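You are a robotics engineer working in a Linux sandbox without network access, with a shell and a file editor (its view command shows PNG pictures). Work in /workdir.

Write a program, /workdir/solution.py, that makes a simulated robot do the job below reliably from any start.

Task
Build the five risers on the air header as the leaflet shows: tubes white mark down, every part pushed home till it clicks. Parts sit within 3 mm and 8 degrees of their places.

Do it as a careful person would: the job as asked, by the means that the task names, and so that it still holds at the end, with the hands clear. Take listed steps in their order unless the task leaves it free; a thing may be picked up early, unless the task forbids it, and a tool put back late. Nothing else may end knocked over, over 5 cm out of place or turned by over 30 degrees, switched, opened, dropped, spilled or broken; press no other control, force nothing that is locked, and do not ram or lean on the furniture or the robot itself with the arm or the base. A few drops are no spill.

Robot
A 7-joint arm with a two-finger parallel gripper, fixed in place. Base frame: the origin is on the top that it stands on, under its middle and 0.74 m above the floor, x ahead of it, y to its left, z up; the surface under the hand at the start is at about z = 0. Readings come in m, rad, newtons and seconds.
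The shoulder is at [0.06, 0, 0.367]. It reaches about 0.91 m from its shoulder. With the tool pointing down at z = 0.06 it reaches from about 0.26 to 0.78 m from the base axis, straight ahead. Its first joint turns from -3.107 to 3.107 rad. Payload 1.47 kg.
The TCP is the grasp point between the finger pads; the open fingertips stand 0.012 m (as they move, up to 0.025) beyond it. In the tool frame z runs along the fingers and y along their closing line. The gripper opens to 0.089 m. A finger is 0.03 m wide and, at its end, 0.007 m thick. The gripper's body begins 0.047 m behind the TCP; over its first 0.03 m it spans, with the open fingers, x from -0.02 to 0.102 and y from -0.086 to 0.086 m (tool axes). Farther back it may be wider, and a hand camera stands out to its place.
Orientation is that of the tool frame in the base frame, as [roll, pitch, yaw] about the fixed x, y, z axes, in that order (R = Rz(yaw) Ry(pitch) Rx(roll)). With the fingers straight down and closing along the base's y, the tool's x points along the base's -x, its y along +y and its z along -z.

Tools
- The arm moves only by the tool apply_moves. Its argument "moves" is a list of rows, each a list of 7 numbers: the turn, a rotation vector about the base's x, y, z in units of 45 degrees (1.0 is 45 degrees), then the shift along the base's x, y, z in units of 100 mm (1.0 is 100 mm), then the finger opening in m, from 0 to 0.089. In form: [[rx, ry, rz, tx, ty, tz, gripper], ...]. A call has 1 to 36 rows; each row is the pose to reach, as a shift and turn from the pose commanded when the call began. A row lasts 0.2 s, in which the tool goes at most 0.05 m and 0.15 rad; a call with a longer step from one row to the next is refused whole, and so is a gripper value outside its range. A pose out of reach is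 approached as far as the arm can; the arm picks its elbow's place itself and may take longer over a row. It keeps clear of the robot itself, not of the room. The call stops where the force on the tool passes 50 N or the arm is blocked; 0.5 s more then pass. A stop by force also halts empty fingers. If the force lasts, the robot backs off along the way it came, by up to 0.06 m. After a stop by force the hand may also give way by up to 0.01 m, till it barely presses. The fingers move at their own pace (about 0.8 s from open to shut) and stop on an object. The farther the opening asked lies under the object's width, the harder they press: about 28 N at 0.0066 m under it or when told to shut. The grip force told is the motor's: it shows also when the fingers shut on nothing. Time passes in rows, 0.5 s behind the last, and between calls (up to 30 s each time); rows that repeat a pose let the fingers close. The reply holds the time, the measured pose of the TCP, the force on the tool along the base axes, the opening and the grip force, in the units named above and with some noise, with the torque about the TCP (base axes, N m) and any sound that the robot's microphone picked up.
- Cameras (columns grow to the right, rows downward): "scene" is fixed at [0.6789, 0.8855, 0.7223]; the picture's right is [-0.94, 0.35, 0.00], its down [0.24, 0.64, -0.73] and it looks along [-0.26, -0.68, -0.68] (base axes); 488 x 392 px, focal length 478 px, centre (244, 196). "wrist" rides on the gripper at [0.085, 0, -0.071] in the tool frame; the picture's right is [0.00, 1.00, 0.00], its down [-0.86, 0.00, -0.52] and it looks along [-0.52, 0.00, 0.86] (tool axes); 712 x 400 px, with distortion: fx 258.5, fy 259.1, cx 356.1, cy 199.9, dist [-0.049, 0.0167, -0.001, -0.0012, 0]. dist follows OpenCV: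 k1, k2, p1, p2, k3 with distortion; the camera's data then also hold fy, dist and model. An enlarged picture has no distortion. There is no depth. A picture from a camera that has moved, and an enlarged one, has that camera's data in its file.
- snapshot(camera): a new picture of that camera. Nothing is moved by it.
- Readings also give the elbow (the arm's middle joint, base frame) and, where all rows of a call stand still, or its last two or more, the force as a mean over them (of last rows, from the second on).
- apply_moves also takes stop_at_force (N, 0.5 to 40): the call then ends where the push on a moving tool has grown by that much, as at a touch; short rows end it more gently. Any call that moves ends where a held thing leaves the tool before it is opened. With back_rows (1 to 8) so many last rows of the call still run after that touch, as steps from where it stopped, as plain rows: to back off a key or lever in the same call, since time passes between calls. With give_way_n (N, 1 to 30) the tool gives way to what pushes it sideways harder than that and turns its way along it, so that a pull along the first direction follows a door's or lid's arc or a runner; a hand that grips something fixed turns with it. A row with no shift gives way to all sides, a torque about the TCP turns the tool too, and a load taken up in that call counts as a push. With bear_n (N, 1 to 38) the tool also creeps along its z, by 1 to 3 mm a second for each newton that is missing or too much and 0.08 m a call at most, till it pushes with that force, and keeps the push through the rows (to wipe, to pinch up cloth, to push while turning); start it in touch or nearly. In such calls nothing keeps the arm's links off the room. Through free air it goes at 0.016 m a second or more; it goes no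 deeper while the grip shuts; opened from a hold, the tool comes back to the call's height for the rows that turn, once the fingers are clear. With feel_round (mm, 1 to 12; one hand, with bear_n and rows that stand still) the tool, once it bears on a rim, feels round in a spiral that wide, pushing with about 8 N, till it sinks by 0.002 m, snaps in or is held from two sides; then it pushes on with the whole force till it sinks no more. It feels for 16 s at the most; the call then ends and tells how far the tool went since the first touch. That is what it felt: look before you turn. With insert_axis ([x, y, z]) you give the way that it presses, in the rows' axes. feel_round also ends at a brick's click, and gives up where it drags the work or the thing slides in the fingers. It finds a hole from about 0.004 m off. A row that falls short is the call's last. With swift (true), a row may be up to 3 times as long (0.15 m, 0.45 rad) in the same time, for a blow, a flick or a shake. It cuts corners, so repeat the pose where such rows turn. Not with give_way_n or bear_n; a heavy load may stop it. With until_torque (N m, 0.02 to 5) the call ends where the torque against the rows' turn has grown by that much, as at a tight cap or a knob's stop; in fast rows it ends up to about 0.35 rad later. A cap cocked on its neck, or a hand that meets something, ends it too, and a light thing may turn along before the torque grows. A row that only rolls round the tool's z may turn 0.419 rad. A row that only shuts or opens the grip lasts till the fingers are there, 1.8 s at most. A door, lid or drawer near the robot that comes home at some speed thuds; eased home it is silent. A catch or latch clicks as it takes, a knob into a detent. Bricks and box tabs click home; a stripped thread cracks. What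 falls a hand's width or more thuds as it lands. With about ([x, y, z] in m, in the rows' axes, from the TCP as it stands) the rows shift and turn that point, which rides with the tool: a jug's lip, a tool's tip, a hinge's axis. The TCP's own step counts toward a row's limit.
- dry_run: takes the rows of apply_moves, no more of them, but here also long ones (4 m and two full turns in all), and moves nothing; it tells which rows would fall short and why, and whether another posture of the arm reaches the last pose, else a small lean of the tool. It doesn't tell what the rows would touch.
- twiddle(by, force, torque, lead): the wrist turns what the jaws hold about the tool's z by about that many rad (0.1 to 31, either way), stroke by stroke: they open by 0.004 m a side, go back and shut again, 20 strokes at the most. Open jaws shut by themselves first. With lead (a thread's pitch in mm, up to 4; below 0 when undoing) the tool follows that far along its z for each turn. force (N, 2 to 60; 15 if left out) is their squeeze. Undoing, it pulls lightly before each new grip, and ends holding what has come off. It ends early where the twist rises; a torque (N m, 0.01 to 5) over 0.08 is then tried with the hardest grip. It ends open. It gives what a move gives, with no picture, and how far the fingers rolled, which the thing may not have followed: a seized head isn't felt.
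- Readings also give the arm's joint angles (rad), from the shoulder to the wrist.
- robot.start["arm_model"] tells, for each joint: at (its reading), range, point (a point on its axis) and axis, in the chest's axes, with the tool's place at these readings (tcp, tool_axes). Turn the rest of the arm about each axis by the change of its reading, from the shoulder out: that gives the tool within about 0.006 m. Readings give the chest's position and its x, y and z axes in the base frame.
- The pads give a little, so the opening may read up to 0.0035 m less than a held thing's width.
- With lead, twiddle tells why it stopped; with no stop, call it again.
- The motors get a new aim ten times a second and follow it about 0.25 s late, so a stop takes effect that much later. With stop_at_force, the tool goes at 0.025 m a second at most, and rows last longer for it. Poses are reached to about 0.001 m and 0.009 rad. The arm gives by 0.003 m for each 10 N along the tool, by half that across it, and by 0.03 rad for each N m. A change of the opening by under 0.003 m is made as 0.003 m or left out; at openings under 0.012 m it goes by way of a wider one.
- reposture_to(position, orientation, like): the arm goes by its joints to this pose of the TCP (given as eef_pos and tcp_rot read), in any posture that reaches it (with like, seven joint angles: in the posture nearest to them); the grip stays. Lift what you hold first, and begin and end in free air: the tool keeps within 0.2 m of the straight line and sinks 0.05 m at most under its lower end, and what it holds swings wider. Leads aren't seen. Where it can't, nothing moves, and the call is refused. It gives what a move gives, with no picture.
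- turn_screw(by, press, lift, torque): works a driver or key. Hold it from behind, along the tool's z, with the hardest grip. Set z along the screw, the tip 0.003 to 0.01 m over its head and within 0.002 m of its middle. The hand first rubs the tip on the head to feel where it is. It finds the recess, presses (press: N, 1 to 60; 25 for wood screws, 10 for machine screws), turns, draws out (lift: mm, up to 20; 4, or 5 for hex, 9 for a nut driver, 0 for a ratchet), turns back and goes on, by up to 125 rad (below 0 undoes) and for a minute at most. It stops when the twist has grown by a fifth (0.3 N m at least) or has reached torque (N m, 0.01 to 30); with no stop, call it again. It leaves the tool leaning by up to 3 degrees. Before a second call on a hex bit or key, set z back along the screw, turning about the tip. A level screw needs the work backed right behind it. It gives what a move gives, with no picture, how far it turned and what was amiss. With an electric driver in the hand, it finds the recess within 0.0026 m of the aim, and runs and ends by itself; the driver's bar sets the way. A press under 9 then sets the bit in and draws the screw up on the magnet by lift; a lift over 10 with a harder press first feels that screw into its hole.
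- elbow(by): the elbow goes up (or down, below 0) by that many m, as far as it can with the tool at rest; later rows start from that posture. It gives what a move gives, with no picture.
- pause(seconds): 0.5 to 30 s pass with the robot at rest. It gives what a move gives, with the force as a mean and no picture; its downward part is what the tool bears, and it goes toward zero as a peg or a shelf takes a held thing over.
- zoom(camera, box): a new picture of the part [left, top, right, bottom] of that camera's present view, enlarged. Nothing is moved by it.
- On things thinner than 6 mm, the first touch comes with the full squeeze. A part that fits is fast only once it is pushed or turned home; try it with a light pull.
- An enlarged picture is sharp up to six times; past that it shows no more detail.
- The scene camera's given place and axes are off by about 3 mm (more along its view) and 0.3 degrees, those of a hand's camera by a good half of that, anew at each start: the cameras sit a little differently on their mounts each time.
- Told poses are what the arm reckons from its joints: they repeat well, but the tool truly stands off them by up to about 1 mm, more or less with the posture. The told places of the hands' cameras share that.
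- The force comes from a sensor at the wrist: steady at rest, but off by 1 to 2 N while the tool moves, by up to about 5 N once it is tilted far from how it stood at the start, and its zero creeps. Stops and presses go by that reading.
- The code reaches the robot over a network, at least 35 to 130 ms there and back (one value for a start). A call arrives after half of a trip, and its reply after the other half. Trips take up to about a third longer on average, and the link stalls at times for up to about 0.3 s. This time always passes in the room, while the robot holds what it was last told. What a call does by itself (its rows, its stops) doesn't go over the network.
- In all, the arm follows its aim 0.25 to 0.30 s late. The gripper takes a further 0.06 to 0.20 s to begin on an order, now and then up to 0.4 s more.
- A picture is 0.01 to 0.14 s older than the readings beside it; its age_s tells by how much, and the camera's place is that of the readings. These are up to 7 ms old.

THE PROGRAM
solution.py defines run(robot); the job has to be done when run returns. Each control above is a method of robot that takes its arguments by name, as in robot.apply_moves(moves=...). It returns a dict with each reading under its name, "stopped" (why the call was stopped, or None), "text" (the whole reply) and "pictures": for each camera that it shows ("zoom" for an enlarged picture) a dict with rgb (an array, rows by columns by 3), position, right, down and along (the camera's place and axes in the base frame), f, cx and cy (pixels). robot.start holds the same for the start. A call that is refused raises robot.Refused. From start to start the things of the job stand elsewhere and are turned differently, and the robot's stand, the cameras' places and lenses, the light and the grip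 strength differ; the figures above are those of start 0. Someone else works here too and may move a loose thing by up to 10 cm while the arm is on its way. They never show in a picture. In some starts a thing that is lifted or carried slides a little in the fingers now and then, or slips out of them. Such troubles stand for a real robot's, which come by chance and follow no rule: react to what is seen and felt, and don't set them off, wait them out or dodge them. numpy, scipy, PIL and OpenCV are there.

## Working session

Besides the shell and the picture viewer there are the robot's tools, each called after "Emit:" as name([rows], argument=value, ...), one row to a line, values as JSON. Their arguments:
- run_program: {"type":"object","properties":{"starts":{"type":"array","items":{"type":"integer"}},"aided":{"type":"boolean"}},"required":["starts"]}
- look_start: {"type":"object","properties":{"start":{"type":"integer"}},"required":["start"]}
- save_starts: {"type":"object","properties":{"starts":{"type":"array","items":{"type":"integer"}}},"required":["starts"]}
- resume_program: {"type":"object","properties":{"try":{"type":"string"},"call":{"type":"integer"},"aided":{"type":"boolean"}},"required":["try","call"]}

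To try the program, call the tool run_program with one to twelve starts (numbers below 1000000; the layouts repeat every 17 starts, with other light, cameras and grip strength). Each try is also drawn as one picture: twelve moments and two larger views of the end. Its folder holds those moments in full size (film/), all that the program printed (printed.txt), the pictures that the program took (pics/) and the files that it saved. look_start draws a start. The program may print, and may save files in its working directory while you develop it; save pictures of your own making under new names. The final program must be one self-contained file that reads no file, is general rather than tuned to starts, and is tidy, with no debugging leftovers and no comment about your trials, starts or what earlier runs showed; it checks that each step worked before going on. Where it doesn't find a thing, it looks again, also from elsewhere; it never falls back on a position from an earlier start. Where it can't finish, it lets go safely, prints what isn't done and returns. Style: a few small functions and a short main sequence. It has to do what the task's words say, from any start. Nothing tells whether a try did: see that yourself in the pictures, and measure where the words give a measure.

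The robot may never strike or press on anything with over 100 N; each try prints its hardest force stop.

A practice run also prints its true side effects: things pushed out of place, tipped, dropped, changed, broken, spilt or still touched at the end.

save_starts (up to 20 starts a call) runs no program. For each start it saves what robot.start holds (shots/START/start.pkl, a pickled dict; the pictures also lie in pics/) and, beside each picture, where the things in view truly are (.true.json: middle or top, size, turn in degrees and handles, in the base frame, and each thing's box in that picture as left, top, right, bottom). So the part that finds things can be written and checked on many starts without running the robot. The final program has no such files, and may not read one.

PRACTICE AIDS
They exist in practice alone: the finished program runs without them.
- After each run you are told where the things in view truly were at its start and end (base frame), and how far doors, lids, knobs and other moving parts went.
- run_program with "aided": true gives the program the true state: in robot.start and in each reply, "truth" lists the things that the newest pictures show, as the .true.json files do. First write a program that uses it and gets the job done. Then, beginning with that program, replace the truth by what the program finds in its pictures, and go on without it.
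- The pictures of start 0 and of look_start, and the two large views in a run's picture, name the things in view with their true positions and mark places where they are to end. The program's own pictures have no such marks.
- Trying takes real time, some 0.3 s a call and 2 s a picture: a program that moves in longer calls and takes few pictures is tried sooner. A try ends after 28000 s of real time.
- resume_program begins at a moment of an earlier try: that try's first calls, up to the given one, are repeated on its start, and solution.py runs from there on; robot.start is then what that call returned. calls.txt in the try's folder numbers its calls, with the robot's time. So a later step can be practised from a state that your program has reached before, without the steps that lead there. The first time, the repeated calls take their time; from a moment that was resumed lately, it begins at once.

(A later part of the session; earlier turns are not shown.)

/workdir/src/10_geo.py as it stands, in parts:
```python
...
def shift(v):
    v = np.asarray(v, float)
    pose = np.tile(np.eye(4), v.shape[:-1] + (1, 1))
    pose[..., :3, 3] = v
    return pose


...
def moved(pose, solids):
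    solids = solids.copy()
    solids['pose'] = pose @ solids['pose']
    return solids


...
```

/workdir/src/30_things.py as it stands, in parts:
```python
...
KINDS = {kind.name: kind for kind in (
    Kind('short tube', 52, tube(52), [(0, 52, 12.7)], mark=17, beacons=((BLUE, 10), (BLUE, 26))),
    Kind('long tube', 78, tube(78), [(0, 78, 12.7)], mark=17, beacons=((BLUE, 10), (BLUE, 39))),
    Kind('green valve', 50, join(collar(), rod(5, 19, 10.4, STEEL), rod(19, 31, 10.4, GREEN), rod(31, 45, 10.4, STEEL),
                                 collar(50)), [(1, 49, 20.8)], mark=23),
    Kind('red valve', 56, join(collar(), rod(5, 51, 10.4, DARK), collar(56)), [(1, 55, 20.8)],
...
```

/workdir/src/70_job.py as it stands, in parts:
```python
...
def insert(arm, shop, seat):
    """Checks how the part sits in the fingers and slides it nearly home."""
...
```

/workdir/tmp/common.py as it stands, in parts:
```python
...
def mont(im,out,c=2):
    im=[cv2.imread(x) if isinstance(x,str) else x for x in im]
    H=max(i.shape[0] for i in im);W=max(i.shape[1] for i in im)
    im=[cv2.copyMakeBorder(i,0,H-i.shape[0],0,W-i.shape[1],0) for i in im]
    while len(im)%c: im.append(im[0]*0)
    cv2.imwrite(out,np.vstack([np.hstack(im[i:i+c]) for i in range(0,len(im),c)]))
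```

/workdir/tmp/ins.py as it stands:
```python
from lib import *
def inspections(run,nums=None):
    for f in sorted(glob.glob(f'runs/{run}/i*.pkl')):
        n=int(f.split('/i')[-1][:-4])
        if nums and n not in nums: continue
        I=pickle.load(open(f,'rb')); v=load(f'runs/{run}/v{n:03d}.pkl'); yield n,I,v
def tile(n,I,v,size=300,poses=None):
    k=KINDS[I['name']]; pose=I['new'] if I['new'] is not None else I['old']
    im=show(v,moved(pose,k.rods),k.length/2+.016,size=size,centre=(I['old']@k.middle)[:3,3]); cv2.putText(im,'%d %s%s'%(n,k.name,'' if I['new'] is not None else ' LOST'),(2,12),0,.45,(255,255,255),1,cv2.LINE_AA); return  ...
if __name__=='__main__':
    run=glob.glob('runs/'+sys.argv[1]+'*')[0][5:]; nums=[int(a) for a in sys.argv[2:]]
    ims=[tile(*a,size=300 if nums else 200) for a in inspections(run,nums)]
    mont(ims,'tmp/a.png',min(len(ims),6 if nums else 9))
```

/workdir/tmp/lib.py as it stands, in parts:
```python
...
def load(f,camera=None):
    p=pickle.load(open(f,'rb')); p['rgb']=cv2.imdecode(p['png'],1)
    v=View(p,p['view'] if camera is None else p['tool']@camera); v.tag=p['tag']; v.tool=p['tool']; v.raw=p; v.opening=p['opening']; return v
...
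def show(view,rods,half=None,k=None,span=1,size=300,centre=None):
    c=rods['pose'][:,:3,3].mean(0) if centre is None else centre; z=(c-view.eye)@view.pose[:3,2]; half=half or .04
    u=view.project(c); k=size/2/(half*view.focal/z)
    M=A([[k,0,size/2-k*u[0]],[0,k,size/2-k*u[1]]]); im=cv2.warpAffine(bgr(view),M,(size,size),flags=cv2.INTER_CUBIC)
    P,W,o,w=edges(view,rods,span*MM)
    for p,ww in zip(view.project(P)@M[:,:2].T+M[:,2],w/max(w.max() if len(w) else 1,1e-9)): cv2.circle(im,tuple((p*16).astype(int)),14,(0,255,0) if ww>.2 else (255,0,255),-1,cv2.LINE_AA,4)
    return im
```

```bash
cd /workdir; cat tmp/common.py; cat tmp/t4.py; cat tmp/t6.py; cat tmp/t9.py; grep -v '^ *[0-9]* *[0-9]*     ' runs/033_start14/log.txt | cut -c1-200
```

```text
import pickle,numpy as np,cv2,json
np.set_printoptions(precision=3,suppress=True,linewidth=200)
A=np.array
def start(i): return pickle.load(open(f'/workdir/shots/{i}/start.pkl','rb'))
def things(i): return json.load(open(f'/workdir/shots/{i}/pics/000_scene.true.json'))['things']
def bench(i):
    L=[t for t in things(i) if t['name'].startswith('long')]
    y=np.radians(L[0]['yaw']); c=np.mean([t['centre'] for t in L],0); c[2]=0
    R=A([[np.cos(y),-np.sin(y),0],[np.sin(y),np.cos(y),0],[0,0,1]])
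    return c+R@[.2615,-.0603,0],R
def ray(p,u,v):
    d=p['along']+(u-p['cx'])/p['f']*p['right']+(v-p['cy'])/p['f']*p['down']; return p['position'],d/np.linalg.norm(d)
def tri(obs,frame=True):
    M=np.zeros((3,3));b=np.zeros(3);L=[]
    for i,u,v in obs:
        o,d=ray(start(i)['pictures']['scene'],u%488,v%392)
        if frame: c,R=bench(i); o=R.T@(o-c); d=R.T@d
        P=np.eye(3)-np.outer(d,d); M+=P; b+=P@o; L.append((P,o))
    x=np.linalg.solve(M,b); return x,A([np.linalg.norm(P@(x-o)) for P,o in L])
def onz(i,u,v,z,frame=True):
    o,d=ray(start(i)['pictures']['scene'],u%488,v%392); x=o+d*(z-o[2])/d[2]
    if frame: c,R=bench(i); x=R.T@(x-c)
    return x
def mont(im,out,c=2):
    im=[cv2.imread(x) if isinstance(x,str) else x for x in im]
    H=max(i.shape[0] for i in im);W=max(i.shape[1] for i in im)
    im=[cv2.copyMakeBorder(i,0,H-i.shape[0],0,W-i.shape[1],0) for i in im]
    while len(im)%c: im.append(im[0]*0)
    cv2.imwrite(out,np.vstack([np.hstack(im[i:i+c]) for i in range(0,len(im),c)]))
from lib import *
out={}; ims=[]
for i in range(17):
    F=first(i); w=views(i,'wide')[0]; B,s=find_bench(w); d0=between(true_bench(i),B)
    V=views(i,'cal'); t=time.time()
    B2,C,n=calibrate([(v.tool,v) for v in V],B,F['camera']); d=between(true_bench(i),B2)
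    res=[];
    for v in V:
        P,W,o,wt=edges(v,moved(B2,PORT_COLLARS),MM); res.append(np.sqrt((wt*o*o).sum()/(wt.sum()+1e-9))*1000)
    nom=frame([.085,0,-.071],A([[0,1,0],[-0.8557,0,-0.5175],[-0.5175,0,0.8557]]).T)
    print(i,'%.2f'%s,(d0[:2]*1000).round(1),'cal',(d[:3]*1000).round(1),np.degrees(d[5]).round(2),'cam',(between(nom,C)*1000).round(1),'told',(between(nom,F['camera'])*1000).round(1),'n%d rms%.2f'%(n,np.mean(res)),'%.1fs'%(time.time()-t))
    out[i]=(B2,C)
    if i in(0,12): ims+=[show(v,moved(B2,PORT_COLLARS),.018,centre=(B2@PORTS[k%3*2])[:3,3],size=240) for k,v in enumerate(V)]
pickle.dump(out,open('tmp/cal.pkl','wb')); mont(ims,'tmp/a.png',6)
from lib import *
cal=pickle.load(open('tmp/cal.pkl','rb'))
NAMES={'green-banded check valve':'green valve','push-in gauge':'gauge','red-handled valve':'red valve','push-in coupler':'coupler','yellow dust plug':'dust plug','black end cap':'end cap'}
def job(i):
    B,C=cal[i]; F=first(i); L=B@inv(F['bench'])@F['leaflet']; V=views(i,'survey',C); t=time.time()
    tubes=[Part(KINDS[k],B@p) for k,p in RACK]
    for v in V:
        v.explain(join(moved(B,join(HEADER,ROOM[1:3])),STAND,moved(v.tool,hand_shape(v.opening)),*[p.rods for p in tubes]),.002); v.explain(moved(L,LEAFLET[:1]),.004)
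    wanted=[KINDS[n] for r in RISERS for n in r if 'tube' not in n]
    P=detect(V,wanted,B); out='%d: %d found %.0fs |'%(i,len(P),time.time()-t)
    out+=str([k.name for k in set(wanted) if sum(p.kind is k for p in P)<wanted.count(k)])
    T=[t for t in things(i) if t['name'] in NAMES]; ims=[]
    for v in V: v.unexplained=v.labels.copy(); v.explain(join(STAND,moved(v.tool,hand_shape(v.opening)),moved(B,HEADER)),.002)
    for p in sorted(P,key=lambda p:p.kind.name):
        c=[t for t in T if NAMES[t['name']]==p.kind.name]; e=min([np.linalg.norm(A(t['centre'])-p.middle) for t in c]) if c else 0
        tilt=np.degrees(np.arccos(p.pose[2,2]))
        tt=min(c,key=lambda t:np.linalg.norm(A(t['centre'])-p.middle))['tilt'] if c else 90; sh=agreement(V,p)[1]
        if sh<.45 or e>(.009 if 'red' in p.kind.name else .0028) or min(abs(tilt-tt),abs(180-tilt-tt)+99*('valve' not in p.kind.name))>4: out+=' %s %.2f e%.0f t%.0f/%d z%.0f;'%(p.kind.name[:5],sh,e*1000,tilt,tt,p.middle[2]*1000)
        v=max([v for v in V if v.shows(p.middle)],key=lambda v:agreement([v],p)[0]); im=show(v,p.rods,.04,size=160)
        cv2.putText(im,'%d %s'%(i,p.kind.name),(2,12),0,.4,(255,255,255)); ims.append(im)
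    while len(ims)<11: ims.append(ims[0]*0)
    return out,ims,[(p.kind.name,p.pose) for p in P]
if __name__=='__main__':
    from multiprocessing import Pool
    S=[int(a) for a in sys.argv[1:]] or range(17)
    with Pool(2) as pool: R=pool.map(job,S,1)
    for r in R: print(r[0])
    mont([im for r in R[:9] for im in r[1]],'tmp/a.png',11)
    if len(R)>9: mont([im for r in R[9:] for im in r[1]],'tmp/b.png',11); pickle.dump([r[2] for r in R],open('tmp/parts.pkl','wb'))
from lib import *
cal=pickle.load(open('tmp/cal.pkl','rb')); PP=pickle.load(open('tmp/parts.pkl','rb'))
def shop_of(i):
    B,C=cal[i]; F=first(i); shop=Shop(B,B@inv(F['bench'])@F['leaflet']); shop.surveyed=True
    shop.loose=[Part(KINDS[k],B@p) for k,p in RACK]+[Part(KINDS[k],settled(KINDS[k],p,B)) for k,p in PP[i]]
    return shop
def desc(plan):
    g=plan.grasp; T=plan.part.pose@g
    return 'b%.0f sk%.0f t%.0f r%.0f %.1f'%(np.degrees(np.arccos(-g[2,2]))*(1 if g[2,0]<=1e-6 else -1),np.degrees(np.arcsin(np.clip(g[2,1],-1,1))),np.degrees(np.arccos(-T[2,2])),np.degrees(np.arcsin(T[2,1])),plan.cost)
def job(i):
    shop=shop_of(i); q=A(start(i)['joint angles']); out='%d:'%i; t=time.time()
    while any(shop.to_come(r) for r in range(5)):
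        r=min([r for r in range(5) if shop.to_come(r)],key=lambda r:shop.seat(r)[2,3]+shop.to_come(r)[0].length)
        kind=shop.to_come(r)[0]; seat=shop.seat(r); plan=None; goals=seat@shift(.003*Z)@turn(Z,circle(24))
        for part in sorted([p for p in shop.loose if p.kind is kind],key=lambda p:np.linalg.norm(p.middle-shop.bench[:3,3])):
            plan=plan_move(shop.solids(part),part,firm_grasps(kind),goals,q)
            if plan: break
        if plan:
            if plan.cost>6: out+=' %s %s;'%(kind.name[:3],desc(plan))
        elif (plan:=plan_move(shop.solids(part),part,firm_grasps(kind)+rough_grasps(kind),shop.lay_bys(part),q)):
            out+=' [%s %s'%(kind.name[:3],desc(plan)); part.pose=shift(-.0015*Z)@plan.goal; p2=plan_move(shop.solids(part),part,firm_grasps(kind),goals,q)
            out+='->%s]'%('%.1f'%p2.cost if p2 else '**NONE**')
        else: out+=' **%s NONE r%.2f t%.0f b%s**'%(kind.name,np.linalg.norm((part.middle-SHOULDER)[:2]),np.degrees(np.arccos(part.pose[2,2])),(apply(inv(shop.bench),part.middle[None])[0]*1000).round())
        shop.loose.remove(part); part.pose=seat; shop.fast[r].append(part)
    return out+' %.0fs'%(time.time()-t)
if __name__=='__main__':
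    from multiprocessing import Pool
    S=[int(a) for a in sys.argv[1:]] or range(17)
    with Pool(2) as pool:
        for r in pool.imap(job,S): print(r,flush=True)
  35  44 cal weight 601
  35  44 bench [ 510.5 -188.3   -0.6]
  35  44 search ['green valve', 'gauge', 'red valve', 'coupler', 'dust plug', 'end cap', 'red valve', 'coupler', 'dust plug', 'white valve', 'silencer']
  38  48   TRACE FAILED at [-0.216  0.068 -0.344  2.353  0.833  0.787 -1.969] goal [-0.057  0.071 -0.502  2.354  0.844  0.791 -1.973] 2 None
  46  60   TRACE FAILED at [-0.686 -0.026 -0.269  2.311  0.7    0.668 -1.799] goal [ 0.293 -0.359 -1.777  2.282  0.076  1.13  -2.265] 2 None
 103 117   TRACE FAILED at [-0.471  0.028 -0.897  2.325 -0.326  0.981  1.206] goal [ 0.022 -0.05  -1.365  2.409 -0.699  1.005  2.265] 2 None
 104 118   TRACE FAILED at [-0.464 -0.002 -0.892  2.365 -0.504  0.99   1.731] goal [ 0.022 -0.05  -1.365  2.409 -0.699  1.005  2.265] 2 None
 118 134   still missing ['short tube', 'short tube']
 118 134   move aside ['coupler']
 122 134   pick coupler at [ 444.7 -119.3    9.8] b90 sk0 t0 r0 cost 2.2 jaws [20.8 30.8]
 129 140   inspect v066 coupler [-0.4  4.4 -0.2][ 0.1 -1.1 -0.2] share 0.77
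 132 143   held, opening 0.0208
 148 151 search ['coupler', 'short tube', 'short tube']
 160 165   still missing []
 160 165 == P1 short tube
 161 165   pick short tube at [ 732.  -203.2   30.4] b30 sk0 t30 r-0 cost 2.0 jaws [12.7 22.7]
 166 171   inspect v075 short tube [ 8.1 -8.4  0.6][-0.5 -0.7  1. ] share 0.80
 169 174   held, opening 0.0125
 174 178   inspect v076 short tube [ 6.9 -0.  -0.6][-0.2  4.4  0.2] share 0.93
 200 184   inspect v077 short tube [ 1.  -0.5 -2. ][ 0.4  0.2 -0.3] share 0.91
 221 199 == P5 short tube
 222 199   pick short tube at [ 772.  -158.2   30.4] b30 sk0 t30 r-0 cost 2.0 jaws [12.7 22.7]
 226 204   inspect v078 short tube [ 1.3 -0.4  0. ][ 0. -0.  0.] share 0.56
 228 206   held, opening 0.0125
 239 215   inspect v079 short tube [-0.7 -0.4  1.4][ 0.3  0.4 -0.2] share 0.92
 257 223   TRACE FAILED at [-0.932 -0.03   0.389  2.627  0.024  0.546 -0.04 ] goal [-1.211 -0.038  0.672  2.628  0.046  0.544 -0.056] 2 None
 267 231 == P2 long tube
 268 231   pick long tube at [ 732.  -248.2   43.4] b30 sk0 t30 r0 cost 2.2 jaws [12.7 22.7]
 273 238   inspect v080 long tube [12.2  1.   0.1][ 1.9  1.4 15.6] share 0.82
 273 238 SETBACK in add_part the long tube has moved
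 273 238 == P2 long tube
 273 238   pick long tube at [ 744.2 -247.2   43.4] b30 sk0 t28 r2 cost 1.7 jaws [12.7 22.7]
 276 242   inspect v081 long tube [15.  -1.7 -0.2][  69.3 -163.    -5.8] share 0.95
 276 242 SETBACK in add_part the long tube has moved
 276 242 == P2 long tube
 276 242   pick long tube at [ 772.  -248.2   43.4] b45 sk0 t45 r0 cost 3.9 jaws [12.7 22.7]
 281 248   inspect v082 long tube [-11.7  -3.1  -0.6][ -17.2 -177.2    4.1] share 0.88
 281 248 SETBACK in add_part the long tube has moved
 281 248 == P2 long tube
 282 248   pick long tube at [ 812.  -248.2   43.4] b45 sk0 t45 r0 cost 1.9 jaws [12.7 22.7]
 284 252   inspect v083 long tube [-3.6 -1.5 -0.2][-0.1 -0.  -0. ] share 0.89
 287 255   held, opening 0.0127
 296 262   inspect v084 long tube [-1.  -0.   0.2][-0.2 -0.8  0.2] share 0.96
 314 268   inspect v085 long tube [ 1.1 -0.6 -0.5][ 0.4  2.9 -0.5] share 0.94
 336 284 == P3 long tube
 336 284   move aside ['long tube', 'long tube', 'short tube']
 342 284   pick short tube at [ 785.6 -208.9   22.8] b60 sk0 t19 r14 cost 5.4 jaws [12.7 22.7]
 351 291 SETBACK in inspect the short tube is not where it was thought to be
 351 291 SETBACK in add_part the short tube is not where it was thought to be
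 351 291 search ['short tube']
 418 360   TRACE FAILED at [-1.07  -0.021 -0.051  2.416  0.311  1.267 -2.417] goal [-0.476 -0.137 -0.222  2.573  0.188  1.31  -2.265] 2 None
 442 379   still missing ['long tube', 'short tube']
 442 379 == P3 long tube
 442 379   move aside ['long tube', 'short tube', 'short tube']
 443 379   pick long tube at [ 772.2 -247.5   54.4] b105 sk-0 t75 r0 cost 4.8 jaws [12.7 22.7]
 450 385   inspect v135 long tube [-0.9 -0.3 -0. ][  10.  -179.7   -0.1] share 0.57
 450 385 SETBACK in add_part the long tube has moved
 450 385 == P3 long tube
 450 385   pick long tube at [ 771.3 -247.7   54.4] b30 sk0 t30 r0 cost 2.0 jaws [12.7 22.7]
 457 394   inspect v136 long tube [ 1.2 -2.  -1.3][ 0.5 -0.8 15.8] share 0.58
 457 394 SETBACK in add_part the long tube has moved
 457 394 == P3 long tube
 457 394   pick long tube at [ 772.5 -249.7   53.1] b30 sk0 t31 r1 cost 1.7 jaws [12.7 22.7]
 460 398   inspect v137 long tube [-2.7  1.  -0. ][0.6 0.1 0.4] share 0.63
 463 401   held, opening 0.0127
 470 407   inspect v138 long tube [ 0.6 -1.2 13.5][ 1.8  7.1 -0.4] share 0.93
 491 423 search ['long tube', 'short tube']
 498 431   still missing []
 498 431 == P4 long tube
 498 431   move aside ['long tube', 'short tube', 'short tube']
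 499 431   pick long tube at [ 805.7 -208.    23.3] b-105 sk0 t15 r-0 cost 4.9 jaws [12.7 22.7]
 505 438 SETBACK in inspect the long tube is not where it was thought to be
 505 438 SETBACK in add_part the long tube is not where it was thought to be
 505 438 search ['long tube']
 560 505   TRACE FAILED at [-1.073 -0.023 -0.047  2.419  0.316  1.264 -2.423] goal [-0.476 -0.137 -0.222  2.573  0.188  1.31  -2.265] 2 None
 571 518   TRACE FAILED at [-0.213 -0.04  -1.054  2.433 -0.567  1.03   1.688] goal [ 0.022 -0.05  -1.365  2.409 -0.699  1.005  2.265] 2 None
 575 524   still missing ['long tube']
 575 524 == P4 long tube
 575 524 SETBACK in add_part no long tube is to be seen
 575 524 search ['long tube']
 651 605   still missing ['long tube']
 651 605 == P4 long tube
 651 605 SETBACK in add_part no long tube is to be seen
 651 605 search ['long tube']
 727 690   still missing ['long tube']
 727 690 == P4 long tube
 727 690 SETBACK in add_part no long tube is to be seen
 727 690 search ['long tube']
 800 775   still missing ['long tube']
 800 775 == P4 long tube
 800 775 SETBACK in add_part no long tube is to be seen
 800 775 == P1 green valve
 800 775   move aside ['green valve']
 803 775   pick green valve at [ 124.9 -212.2   19.8] b-120 sk0 t33 r15 cost 4.1 jaws [20.8 30.8]
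 816 787   inspect v324 green valve [-1.1  2.4 -0.2][ 0.  -0.  -0.3] share 0.72
 820 790   held, opening 0.0203
 847 801 search ['green valve', 'long tube']
 895 860   still missing []
 895 860 == P1 green valve
 895 860   pick green valve at [ 467.9 -360.7    9.8] b75 sk0 t15 r0 cost 4.9 jaws [20.8 30.8]
 905 872   inspect v357 green valve [ 0.  -1.4 -0.1][0.2 0.1 0.1] share 0.75
 908 874   held, opening 0.0208
 923 882   inspect v358 green valve [ 0.1 -0.4  0.3][-0.  -0.   0.1] share 0.57
 952 899 == P5 white valve
 952 899   pick white valve at [198.2 -92.8   9.7] b45 sk0 t45 r0 cost 4.9 jaws [20.8 30.8]
 961 908   inspect v359 white valve [-0.9  1.5  0.2][-0.4 -0.2 -0.2] share 0.84
 964 910   held, opening 0.0208
 982 919 SETBACK in inspect the white valve is not where it was thought to be
 982 919 SETBACK in insert the white valve is not where it was thought to be
1004 929 SETBACK in add_part the white valve is not where it was thought to be
1004 929 search ['white valve']
1014 941   still missing []
1014 941 == P5 white valve
1015 941   pick white valve at [196.3 -92.8   9.6] b45 sk0 t45 r0 cost 5.0 jaws [20.8 30.8]
1024 952   inspect v365 white valve [ 1.4 -0.3  0.1][-0.1  0.1  0.1] share 0.90
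1027 954   held, opening 0.0208
1040 961 SETBACK in inspect the white valve is not where it was thought to be
1040 961 SETBACK in insert the white valve is not where it was thought to be
1057 969 SETBACK in add_part the white valve is not where it was thought to be
1057 969 search ['white valve']
1062 976   still missing []
1062 976 == P5 white valve
1063 976   pick white valve at [197.2 -93.9   9.7] b45 sk0 t45 r0 cost 4.2 jaws [20.8 30.8]
1066 980   inspect v371 white valve [0.9 0.2 0. ][-0.1  0.  -0.3] share 0.87
1069 982   held, opening 0.0208
1080 989 SETBACK in inspect the white valve is not where it was thought to be
1080 989 SETBACK in insert the white valve is not where it was thought to be
1094 997 SETBACK in add_part the white valve is not where it was thought to be
1094 997 search ['white valve']
1101 1005   still missing []
1101 1005 == P5 white valve
1102 1005   pick white valve at [198.4 -93.4   9.7] b45 sk0 t45 r0 cost 4.2 jaws [20.8 30.8]
1105 1010   inspect v377 white valve [ 0.2 -0.8  0.1][-0.1  0.1  0.3] share 0.90
1108 1012   held, opening 0.0208
1119 1019   inspect v378 white valve [ 0.2  0.1 -0.2][-0.2  0.3  0.2] share 0.26
1127 1023   twist -50
1133 1031   inspect v379 white valve [ 0.  -0.2 -0.4][-0.1 -0.  -0.6] share 0.55
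1135 1033   held, opening 0.0208
1141 1037   inspect v380 white valve [ 0.2 -0.1 -0.5][-0.1  0.1 -1.1] share 0.57
1159 1050 SETBACK in add_part the white valve does not click
1159 1050 == P5 white valve
1160 1050   pick white valve at [ 370.3 -189.    97. ] b-90 sk0 t90 r0 cost 7.5 jaws [20.8 30.8]
1165 1057   inspect v381 white valve [-1.3 -2.4 -0.6][-0.8  0.2 -0.1] share 0.51
1167 1059   held, opening 0.02
1180 1068   inspect v382 white valve [ 0.8 -0.3 -2.1][-0.4  1.2  0.4] share 0.57
1187 1072   twist 43
1195 1083   inspect v383 white valve [-0.3 -0.8  0.4][-0.  -0.1  0.1] share 0.53
1197 1085   held, opening 0.0208
1202 1089   inspect v384 white valve [ 0.5 -0.3  0.1][0.  0.  0.3] share 0.49
1219 1101 == P3 end cap
1219 1101   pick end cap at [ 254.4 -251.5   19.8] b75 sk0 t15 r0 cost 4.3 jaws [20.8 30.8]
1223 1106   inspect v385 end cap [-0.4  2.9 -0.1][-0.1  0.1  0.2] share 0.84
1226 1109   held, opening 0.0208
1239 1117   inspect v386 end cap [-0.1 -0.4  0.9][ 0.   0.8 -0.1] share 0.77
1262 1134 == P2 red valve
1262 1134   pick red valve at [ 305.3 -107.9    9.7] b-90 sk0 t0 r-0 cost 7.3 jaws [20.8 30.8]
1269 1142   inspect v387 red valve [-2.1  2.5 -0.1][0.3 0.4 0.2] share 0.85
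1272 1144   held, opening 0.0213
1287 1153   inspect v388 red valve [-0.2 -0.  -0.3][ 0.1 -0.1 -0.6] share 0.86
1293 1157   twist 73
1300 1166   inspect v389 red valve [ 0.3 -0.  -0.1][-0.   0.  -0.3] share 0.79
1302 1168   held, opening 0.0208
1309 1172   inspect v390 red valve [ 0.3 -0.2  0. ][0.  0.  1.7] share 0.77
1320 1181 == P1 short tube
1321 1181   pick short tube at [ 732.3 -247.8   53.4] b30 sk0 t30 r0 cost 1.7 jaws [12.7 22.7]
1325 1186   inspect v391 short tube [ 0.3 -2.   0. ][ 0.1 -0.1 -0. ] share 0.92
1328 1189   held, opening 0.0127
1333 1193   inspect v392 short tube [ 1.1 -0.5  0.3][ 0.4  0.7 -0.2] share 0.94
1359 1199   inspect v393 short tube [ 0.8 -0.   0.9][-0.   0.5  0. ] share 0.94
1386 1205   inspect v394 short tube [ 1.4 -0.   1.3][-0.1 -0.2  0.1] share 0.94
1413 1210 SETBACK in insert the short tube does not go in
1421 1215 SETBACK in add_part the short tube does not go in
1421 1215 search ['short tube']
1450 1250   still missing []
1450 1250 == P1 short tube
1451 1250   pick short tube at [ 732.  -156.8   35.4] b30 sk0 t30 r-0 cost 2.1 jaws [12.7 22.7]
1457 1256   inspect v415 short tube [-3.1  3.4 -0.1][-0.   0.1  0. ] share 0.50
1460 1259   held, opening 0.0127
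1469 1265   inspect v416 short tube [ 0.2 -0.4  1.9][ 0.3 -2.7 -0.1] share 0.87
1496 1271   inspect v417 short tube [-2.3  0.2  1.8][-0.3 -1.   0.2] share 0.92
1522 1287 == P5 short tube
1523 1287   pick short tube at [ 812.  -158.2   30.4] b30 sk0 t30 r-0 cost 2.1 jaws [12.7 22.7]
1528 1293   inspect v418 short tube [ 0.2 -0.4 -0. ][ 0.1 -0.   0. ] share 0.55
1531 1295   held, opening 0.0127
1542 1303   inspect v419 short tube [-1.2 -0.2  1.1][ 0.1 -0.2 -0.1] share 0.92
1583 1318 == P4 long tube
1583 1318   pick long tube at [ 731.4 -250.    55.1] b15 sk0 t15 r-0 cost 2.2 jaws [12.7 22.7]
1589 1326   inspect v420 long tube [-0.3  0.8 -0. ][-0.1 -0.  -0. ] share 0.62
1593 1328   held, opening 0.0127
1602 1335   inspect v421 long tube [4.1 0.1 8. ][-0.8 -3.2 -0.6] share 0.87
1626 1341   inspect v422 long tube [-2.  -1.2 -0.9][ 2.4 -1.1 -0.7] share 0.90
1646 1356 == P4 red valve
1646 1356   pick red valve at [  90.5 -321.7    9.7] b60 sk0 t30 r0 cost 4.8 jaws [20.8 30.8]
1651 1362   inspect v423 red valve [0.2 1.  0.2][-0.1  0.2  0.4] share 0.95
1654 1364   held, opening 0.0203
1669 1374   inspect v424 red valve [-0.3 -0.4 -0. ][ 0.1 -0.6 -0.1] share 0.87
1676 1378   twist 156
1680 1384   inspect v425 red valve [ 0.3 -1.  -0.4][0.  0.  0.2] share 0.78
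1682 1386   held, opening 0.0208
1690 1390   inspect v426 red valve [0.1 0.1 0.1][ 0.  -0.   0.6] share 0.80
1704 1402 == P1 gauge
1705 1402   pick gauge at [ 228.  -404.3   21.4] b30 sk0 t30 r0 cost 1.9 jaws [42. 52.]
1709 1408   inspect v427 gauge [ 1.   2.5 -0.3][-0.1  0.1 -0. ] share 0.71
1712 1411   held, opening 0.0421
1720 1418   inspect v428 gauge [-1.5 -0.4  3.2][-0.   0.3  0. ] share 0.74
1738 1433 == P2 short tube
1739 1433   move aside ['short tube', 'short tube']
1740 1433   pick short tube at [ 731.6 -248.3   29.6] b-135 sk0 t45 r0 cost 6.7 jaws [12.7 23.7]
1747 1443 SETBACK in inspect the short tube is not where it was thought to be
1747 1443 SETBACK in add_part the short tube is not where it was thought to be
1747 1443 search ['short tube']
1756 1453   still missing []
1756 1453 == P2 short tube
1757 1453   pick short tube at [ 816.5 -200.9   25.9] b-15 sk-0 t20 r-5 cost 3.0 jaws [12.7 22.7]
1762 1460 SETBACK in inspect the short tube is not where it was thought to be
1762 1460 SETBACK in add_part the short tube is not where it was thought to be
1762 1460 search ['short tube']
1767 1467   still missing []
1767 1467 == P2 short tube
1767 1467   move aside ['short tube', 'short tube']
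1768 1467   pick short tube at [ 772.7 -205.1   41.5] b105 sk-0 t74 r5 cost 5.0 jaws [12.7 22.7]
1775 1475   inspect v439 short tube [-1.5  4.1  1.5][ 0.5 -3.3 -1.7] share 0.45
1779 1478   held, opening 0.0109
1798 1490 search ['short tube']
1809 1505   still missing []
1809 1505 == P2 short tube
1809 1505   move aside ['short tube', 'short tube']
1813 1505   pick short tube at [ 837.5 -195.6   13.1] b69 sk45 t38 r16 cost 11.2 jaws [12.7 59.9]
1819 1513 SETBACK in inspect the short tube is not where it was thought to be
1819 1513 SETBACK in add_part the short tube is not where it was thought to be
1819 1513 search ['short tube']
1824 1520   still missing []
1824 1520 == P2 short tube
1825 1520   pick short tube at [ 811.5 -203.7   25.4] b30 sk0 t30 r-0 cost 2.5 jaws [12.7 22.7]
1832 1529   inspect v453 short tube [ 14.8 -13.1   0. ][  2.    2.2 -22.4] share 0.67
1832 1529 SETBACK in add_part the short tube has moved
1832 1529 == P4 short tube
1832 1529   pick short tube at [ 826.3 -216.8   25.4] b30 sk0 t27 r1 cost 2.8 jaws [12.7 22.7]
1835 1533   inspect v454 short tube [-2.1  2.8 -0.1][ 0.2 -0.  -0.4] share 0.67
1837 1536   held, opening 0.012
1848 1545   inspect v455 short tube [ 6.4 -0.4 -1.6][ 0.3  4.6 -0.2] share 0.94
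1874 1551   inspect v456 short tube [-1.  -0.4 -1.5][ 0.1 -0.8 -0.1] share 0.93
1899 1557   inspect v457 short tube [-1.7  0.  -1.2][-0.2 -3.5  0.1] share 0.92
1924 1562 SETBACK in insert the short tube does not go in
1938 1571 SETBACK in add_part the short tube does not go in
1938 1571 search ['short tube']
1946 1581   still missing []
1946 1581 == P4 short tube
1947 1581   move aside ['short tube', 'short tube']
1950 1581   pick short tube at [ 820.5 -208.3   28.7] b-135 sk0 t45 r-0 cost 6.5 jaws [12.7 23.7]
1955 1586   inspect v462 short tube [ 3.6 -7.1  0.9][  2.4 179.5  -2.7] share 0.52
1955 1586 SETBACK in add_part the short tube has moved
1955 1586 == P4 short tube
1955 1586   pick short tube at [ 824.1 -215.4   29.6] b30 sk0 t32 r-1 cost 2.6 jaws [12.7 22.7]
1959 1591   inspect v463 short tube [ 8.5 -6.7 -1. ][  1.5   3.1 -10.9] share 0.92
1959 1591 SETBACK in add_part the short tube has moved
1959 1591 == P4 short tube
1959 1591   pick short tube at [ 832.6 -222.1   28.6] b45 sk0 t43 r-2 cost 3.3 jaws [12.7 22.7]
1963 1596   inspect v464 short tube [ 4.7 -4.2  0.3][-0.1  0.1  0.2] share 0.91
1966 1599   held, opening 0.012
1975 1607   inspect v465 short tube [-4.6  0.1 -2.3][-2.5  0.2  0.7] share 0.90
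1999 1625 SETBACK in add_part the short tube does not click
1999 1625 == P4 short tube
2000 1625   pick short tube at [ 440.5 -188.3  164.9] b0 sk0 t0 r0 cost 0.4 jaws [12.7 22.7]
2002 1629 SETBACK in inspect the short tube is not where it was thought to be
2002 1629 SETBACK in add_part the short tube is not where it was thought to be
2002 1629 search ['short tube']
2007 1636   still missing []
2007 1636 == P5 silencer
2008 1636   pick silencer at [ 362.8 -297.8   10. ] b75 sk0 t22 r0 cost 3.9 jaws [20.8 30.8]
2015 1645   inspect v471 silencer [ 2.1 -0.5 -0.1][-0.6 -0.2  1.1] share 0.79
2018 1647   held, opening 0.0208
2033 1656   inspect v472 silencer [-1.5 -0.4  2.7][-0.5  2.   1.2] share 0.76
2045 1664   TRACE FAILED at [-1.152 -0.054  0.218  2.204  0.389  1.033  0.649] goal [-1.239 -0.365  0.667  2.5    0.274  0.952  0.803] 3 None
2060 1674 == P2 short tube
2060 1674   move aside ['short tube', 'short tube', 'coupler']
2068 1674   pick coupler at [ 436.3 -235.2    9.8] b-75 sk0 t15 r-0 cost 3.7 jaws [19.4 29.4]
2075 1679   inspect v473 coupler [-1.4  3.1 -0.6][ 1.8  3.4 -0.7] share 0.79
2078 1682   held, opening 0.0195
2096 1689 search ['coupler']
2102 1698   still missing []
2102 1698 == P4 short tube
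2102 1698   move aside ['short tube', 'short tube']
2108 1698 SETBACK in add_part the short tube cannot be reached
2108 1698 == P2 short tube
2108 1698   move aside ['short tube', 'short tube']
2114 1698 SETBACK in add_part the short tube cannot be reached
2114 1698 == P4 short tube
2114 1698   move aside ['short tube', 'short tube']
2120 1698 SETBACK in add_part the short tube cannot be reached
2120 1698 == P2 short tube
2120 1698   move aside ['short tube', 'short tube']
2126 1698 SETBACK in add_part the short tube cannot be reached
2126 1698 == P4 short tube
2127 1698   move aside ['short tube', 'short tube']
2133 1698 SETBACK in add_part the short tube cannot be reached
```

View /workdir/runs/033_start14/film.png

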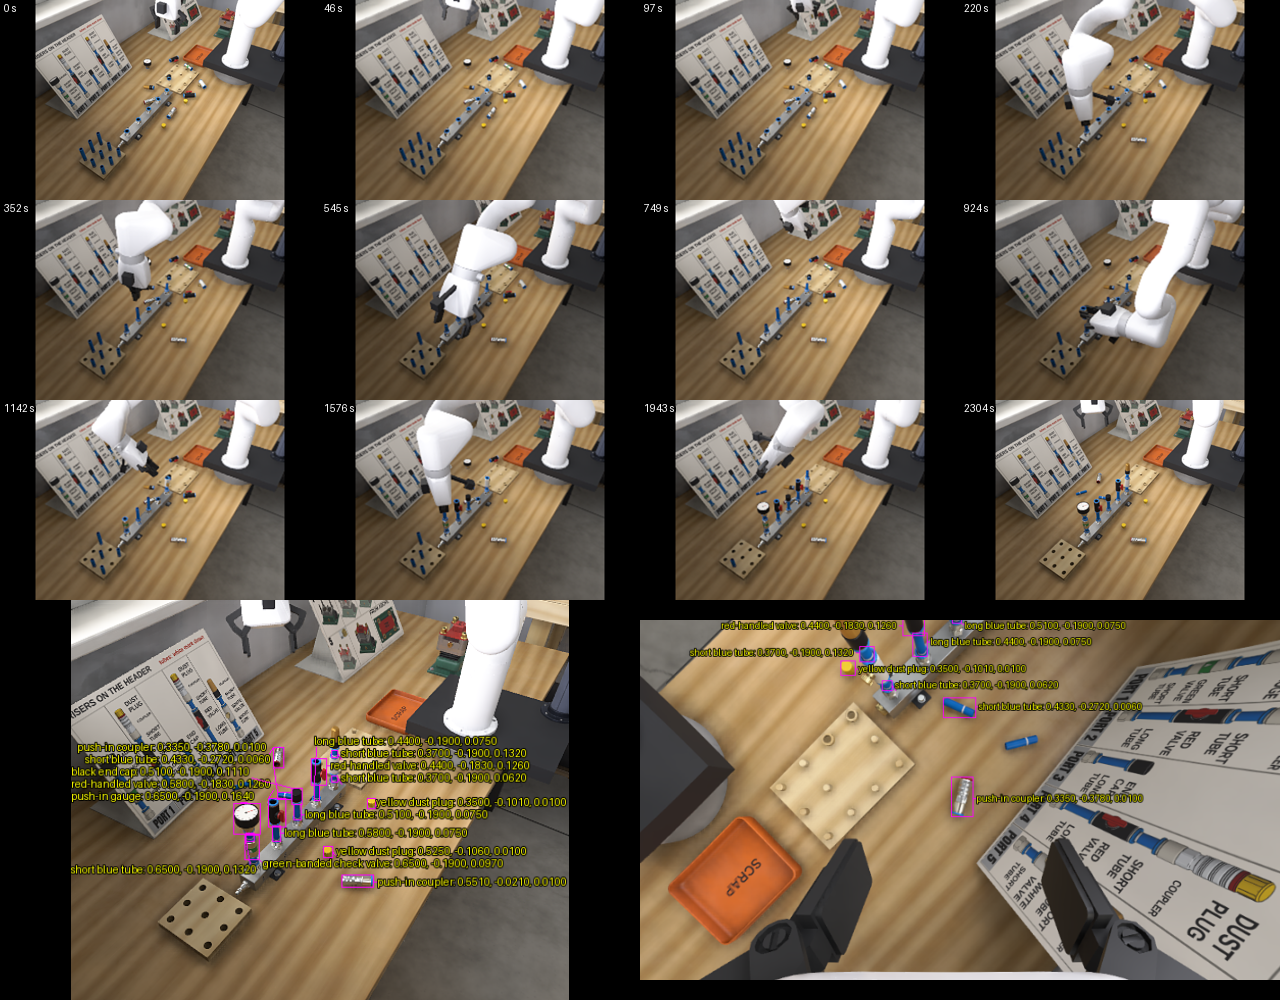

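```bash
cd /workdir; export OMP_NUM_THREADS=1 OPENBLAS_NUM_THREADS=1; time python tmp/t4.py; python - <<'E'
import sys; sys.path.insert(0,'tmp')
from lib import *
for i in (0,):
    for f in sorted(glob.glob(f'survey/{i}/v*.pkl')):
        p=pickle.load(open(f,'rb')); print(f[-8:],p['tag'],p['opening'],round(p['f']),p['cx'],p['cy'],cv2.imdecode(p['png'],1).shape)
E
```

```text
0 1.00 [-1.9  4.4] cal [-1.   0.2  0.2] 0.2 cam [-0.2  0.6  3.3 -1.3  2.9 -3. ] told [-1.   0.1 -0.6  2.2 -0.1 -1.5] n292 rms0.19 0.2s
1 1.00 [1.5 2.6] cal [-0.6  0.8 -0. ] 0.04 cam [ 1.6  0.7  0.2 -0.5  0.2 -0.5] told [ 0.5 -1.  -0.8  0.4  0.  -0.1] n350 rms0.13 0.2s
2 0.74 [ 0.1 -0.5] cal [-0.9  0.  -0. ] 0.23 cam [-0.8 -0.5 -0.8  0.3  0.7 -1.7] told [-0.2 -1.  -0.5  1.   0.6 -1.4] n242 rms0.15 0.2s
3 0.58 [ 0.  -0.3] cal [ 0.5 -0.8 -0.2] -0.17 cam [-0.2  0.2  0.   1.3 -1.4  1.2] told [-0.8  0.1 -0.3  0.4 -1.8  1.8] n316 rms0.15 0.2s
4 0.95 [-0.7 -2.6] cal [ 0.2 -0.7 -0.1] 0.18 cam [-0.5  1.  -0.7  0.5 -1.7  0.1] told [ 0.4  0.9 -0.4  0.8  0.2  0.3] n283 rms0.13 0.3s
5 0.74 [-2.3 -1.2] cal [-1.   0.5  0.1] -0.07 cam [-1.5 -1.2  0.9  0.2 -0.8 -0.4] told [ 0.2 -1.  -0.4 -2.   0.7 -0.9] n279 rms0.15 0.3s
6 1.00 [-1.1 -0.6] cal [-0.8 -1.1  0.1] -0.17 cam [ 0.5 -0.5 -0.9  0.4  4.  -1. ] told [ 1.  -0.7 -0.7  1.4  1.7 -0.2] n327 rms0.18 0.2s
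7 1.00 [0.3 1. ] cal [-0.4 -0.9  0.1] -0.12 cam [ 2.2  0.9 -1.  -0.7  1.8 -0.2] told [-0.3  0.7 -0.5 -1.4 -1.1 -0.6] n200 rms0.23 0.2s
8 1.00 [-0.6  0.2] cal [-0.2  0.9  0.2] -0.12 cam [ 0.1  0.3  0.7 -0.6 -0.7  1.3] told [ 0.6  0.9 -0.5 -0.1 -0.4  1.2] n384 rms0.13 0.2s
9 0.95 [1.2 0.2] cal [-0.7 -0.4 -0. ] -0.11 cam [ 0.9 -1.4  0.3  0.3  2.9  0.6] told [ 0.5 -1.1 -0.4  1.2  0.8  0.6] n331 rms0.13 0.2s
10 0.63 [-0.6  1. ] cal [ 0.1 -1.2  0.1] 0.03 cam [ 0.6 -0.2  2.2  1.4  1.4 -0.2] told [ 0.7  0.2 -0.4  0.6  0.7  0.1] n392 rms0.14 0.2s
11 1.00 [0.1 0.1] cal [ 0.1 -0.4  0. ] -0.15 cam [0.3 0.4 0.4 0.  0.  3.4] told [ 0.8  0.4 -0.2 -0.3  0.2  3.5] n218 rms0.22 0.2s
12 0.95 [ 0.  -0.2] cal [ 0.3 -0.5 -0.2] -0.04 cam [ 1.4 -1.1 -0.5  0.1  1.8 -0.1] told [ 1.4  0.3 -0.7 -1.6 -0.1 -1. ] n213 rms0.21 0.2s
13 0.97 [ 0.2 -1.9] cal [-0.6  0.5  0.3] 0.31 cam [ 0.5  1.1  0.7  1.8  1.8 -0.6] told [-1.2 -0.  -0.5  2.2  1.1 -0.2] n247 rms0.22 0.2s
14 1.00 [1.3 4.9] cal [-0.4  1.8 -0.5] 0.15 cam [ 0.9  1.4 -0.7 -1.5  0.6 -2.2] told [-1.2  0.2 -0.4 -0.3 -0.  -0.6] n301 rms0.20 0.2s
15 0.97 [ 0.5 -0.1] cal [ 0.3 -1.2  0.1] -0.1 cam [ 1.1 -0.1  0.3 -0.4  2.   1.3] told [ 0.3 -0.9 -0.4 -1.1 -1.   1.2] n272 rms0.14 0.2s
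16 1.00 [-1.5 -0.1] cal [-0.7  0.5 -0.3] -0.12 cam [ 1.9  0.2 -2.7  0.8 -0.9 -1.6] told [ 0.2 -1.1 -0.6 -0.6 -0.7 -1. ] n317 rms0.17 0.2s
v000.pkl wide 0.0888 250 354.3 198.1 (398, 712, 3)
v001.pkl survey0 0.0888 499 708.5 396.3 (398, 712, 3)
v002.pkl survey0 0.0888 497 707.2 -0.3 (398, 712, 3)
v003.pkl survey0 0.0888 497 1.3 396.3 (398, 712, 3)
v004.pkl survey0 0.0888 495 2.6 -0.3 (398, 712, 3)
v005.pkl survey1 0.0888 499 708.5 396.3 (398, 712, 3)
v006.pkl survey1 0.0888 497 707.2 -0.3 (398, 712, 3)
v007.pkl survey1 0.0888 497 1.3 396.3 (398, 712, 3)
v008.pkl survey1 0.0888 495 2.6 -0.3 (398, 712, 3)
v009.pkl survey2 0.0888 499 708.5 396.3 (398, 712, 3)
v010.pkl survey2 0.0888 497 707.2 -0.3 (398, 712, 3)
v011.pkl survey2 0.0888 497 1.3 396.3 (398, 712, 3)
v012.pkl survey2 0.0888 495 2.6 -0.3 (398, 712, 3)
v013.pkl survey3 0.0888 499 708.5 396.3 (398, 712, 3)
v014.pkl survey3 0.0888 497 707.2 -0.3 (398, 712, 3)
v015.pkl survey3 0.0888 497 1.3 396.3 (398, 712, 3)
v016.pkl survey3 0.0888 495 2.6 -0.3 (398, 712, 3)
v017.pkl survey4 0.0888 499 708.5 396.3 (398, 712, 3)
v018.pkl survey4 0.0888 497 707.2 -0.3 (398, 712, 3)
v019.pkl survey4 0.0888 497 1.3 396.3 (398, 712, 3)
v020.pkl survey4 0.0888 495 2.6 -0.3 (398, 712, 3)
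v021.pkl cal0 0.0888 1485 862.7 -301.3 (398, 712, 3)
v022.pkl cal0 0.0888 1245 357.9 198.3 (398, 712, 3)
v023.pkl cal0 0.0888 890 -150.8 699.2 (398, 712, 3)
v024.pkl cal1 0.0888 987 385.1 781.1 (398, 712, 3)
v025.pkl cal1 0.0888 1245 355.1 197.5 (398, 712, 3)
v026.pkl cal1 0.0888 1405 323.8 -544.6 (398, 712, 3)
v027.pkl cal2 0.0888 1497 -357.3 190.2 (398, 712, 3)
v028.pkl cal2 0.0888 1248 357.5 193.5 (398, 712, 3)
v029.pkl cal2 0.0888 904 1079.3 194.7 (398, 712, 3)
v030.pkl cal3 0.0888 976 -192.2 699.1 (398, 712, 3)
v031.pkl cal3 0.0888 1247 359.2 199.0 (398, 712, 3)
v032.pkl cal3 0.0888 1410 912.0 -304.4 (398, 712, 3)
real	0m28.327s
user	0m26.809s
sys	0m1.235s
```

```bash
cd /workdir; export OMP_NUM_THREADS=1 OPENBLAS_NUM_THREADS=1; cat > tmp/v1.py <<'E'
from lib import *
from ins import *
ims=[]
for n,I,v in inspections('033_start14',[359,360,366,378,379,380,381,382,383,384]):
    k=KINDS[I['name']]; c=(I['old']@k.middle)[:3,3]
    im=show(v,moved(shift(Z*9),k.rods),.04,size=380,centre=c); cv2.putText(im,str(n),(2,12),0,.45,(255,255,255),1,cv2.LINE_AA); ims.append(im)
mont(ims,'tmp/a.png',5)
E
python tmp/v1.py
```

```text
(no output)
```

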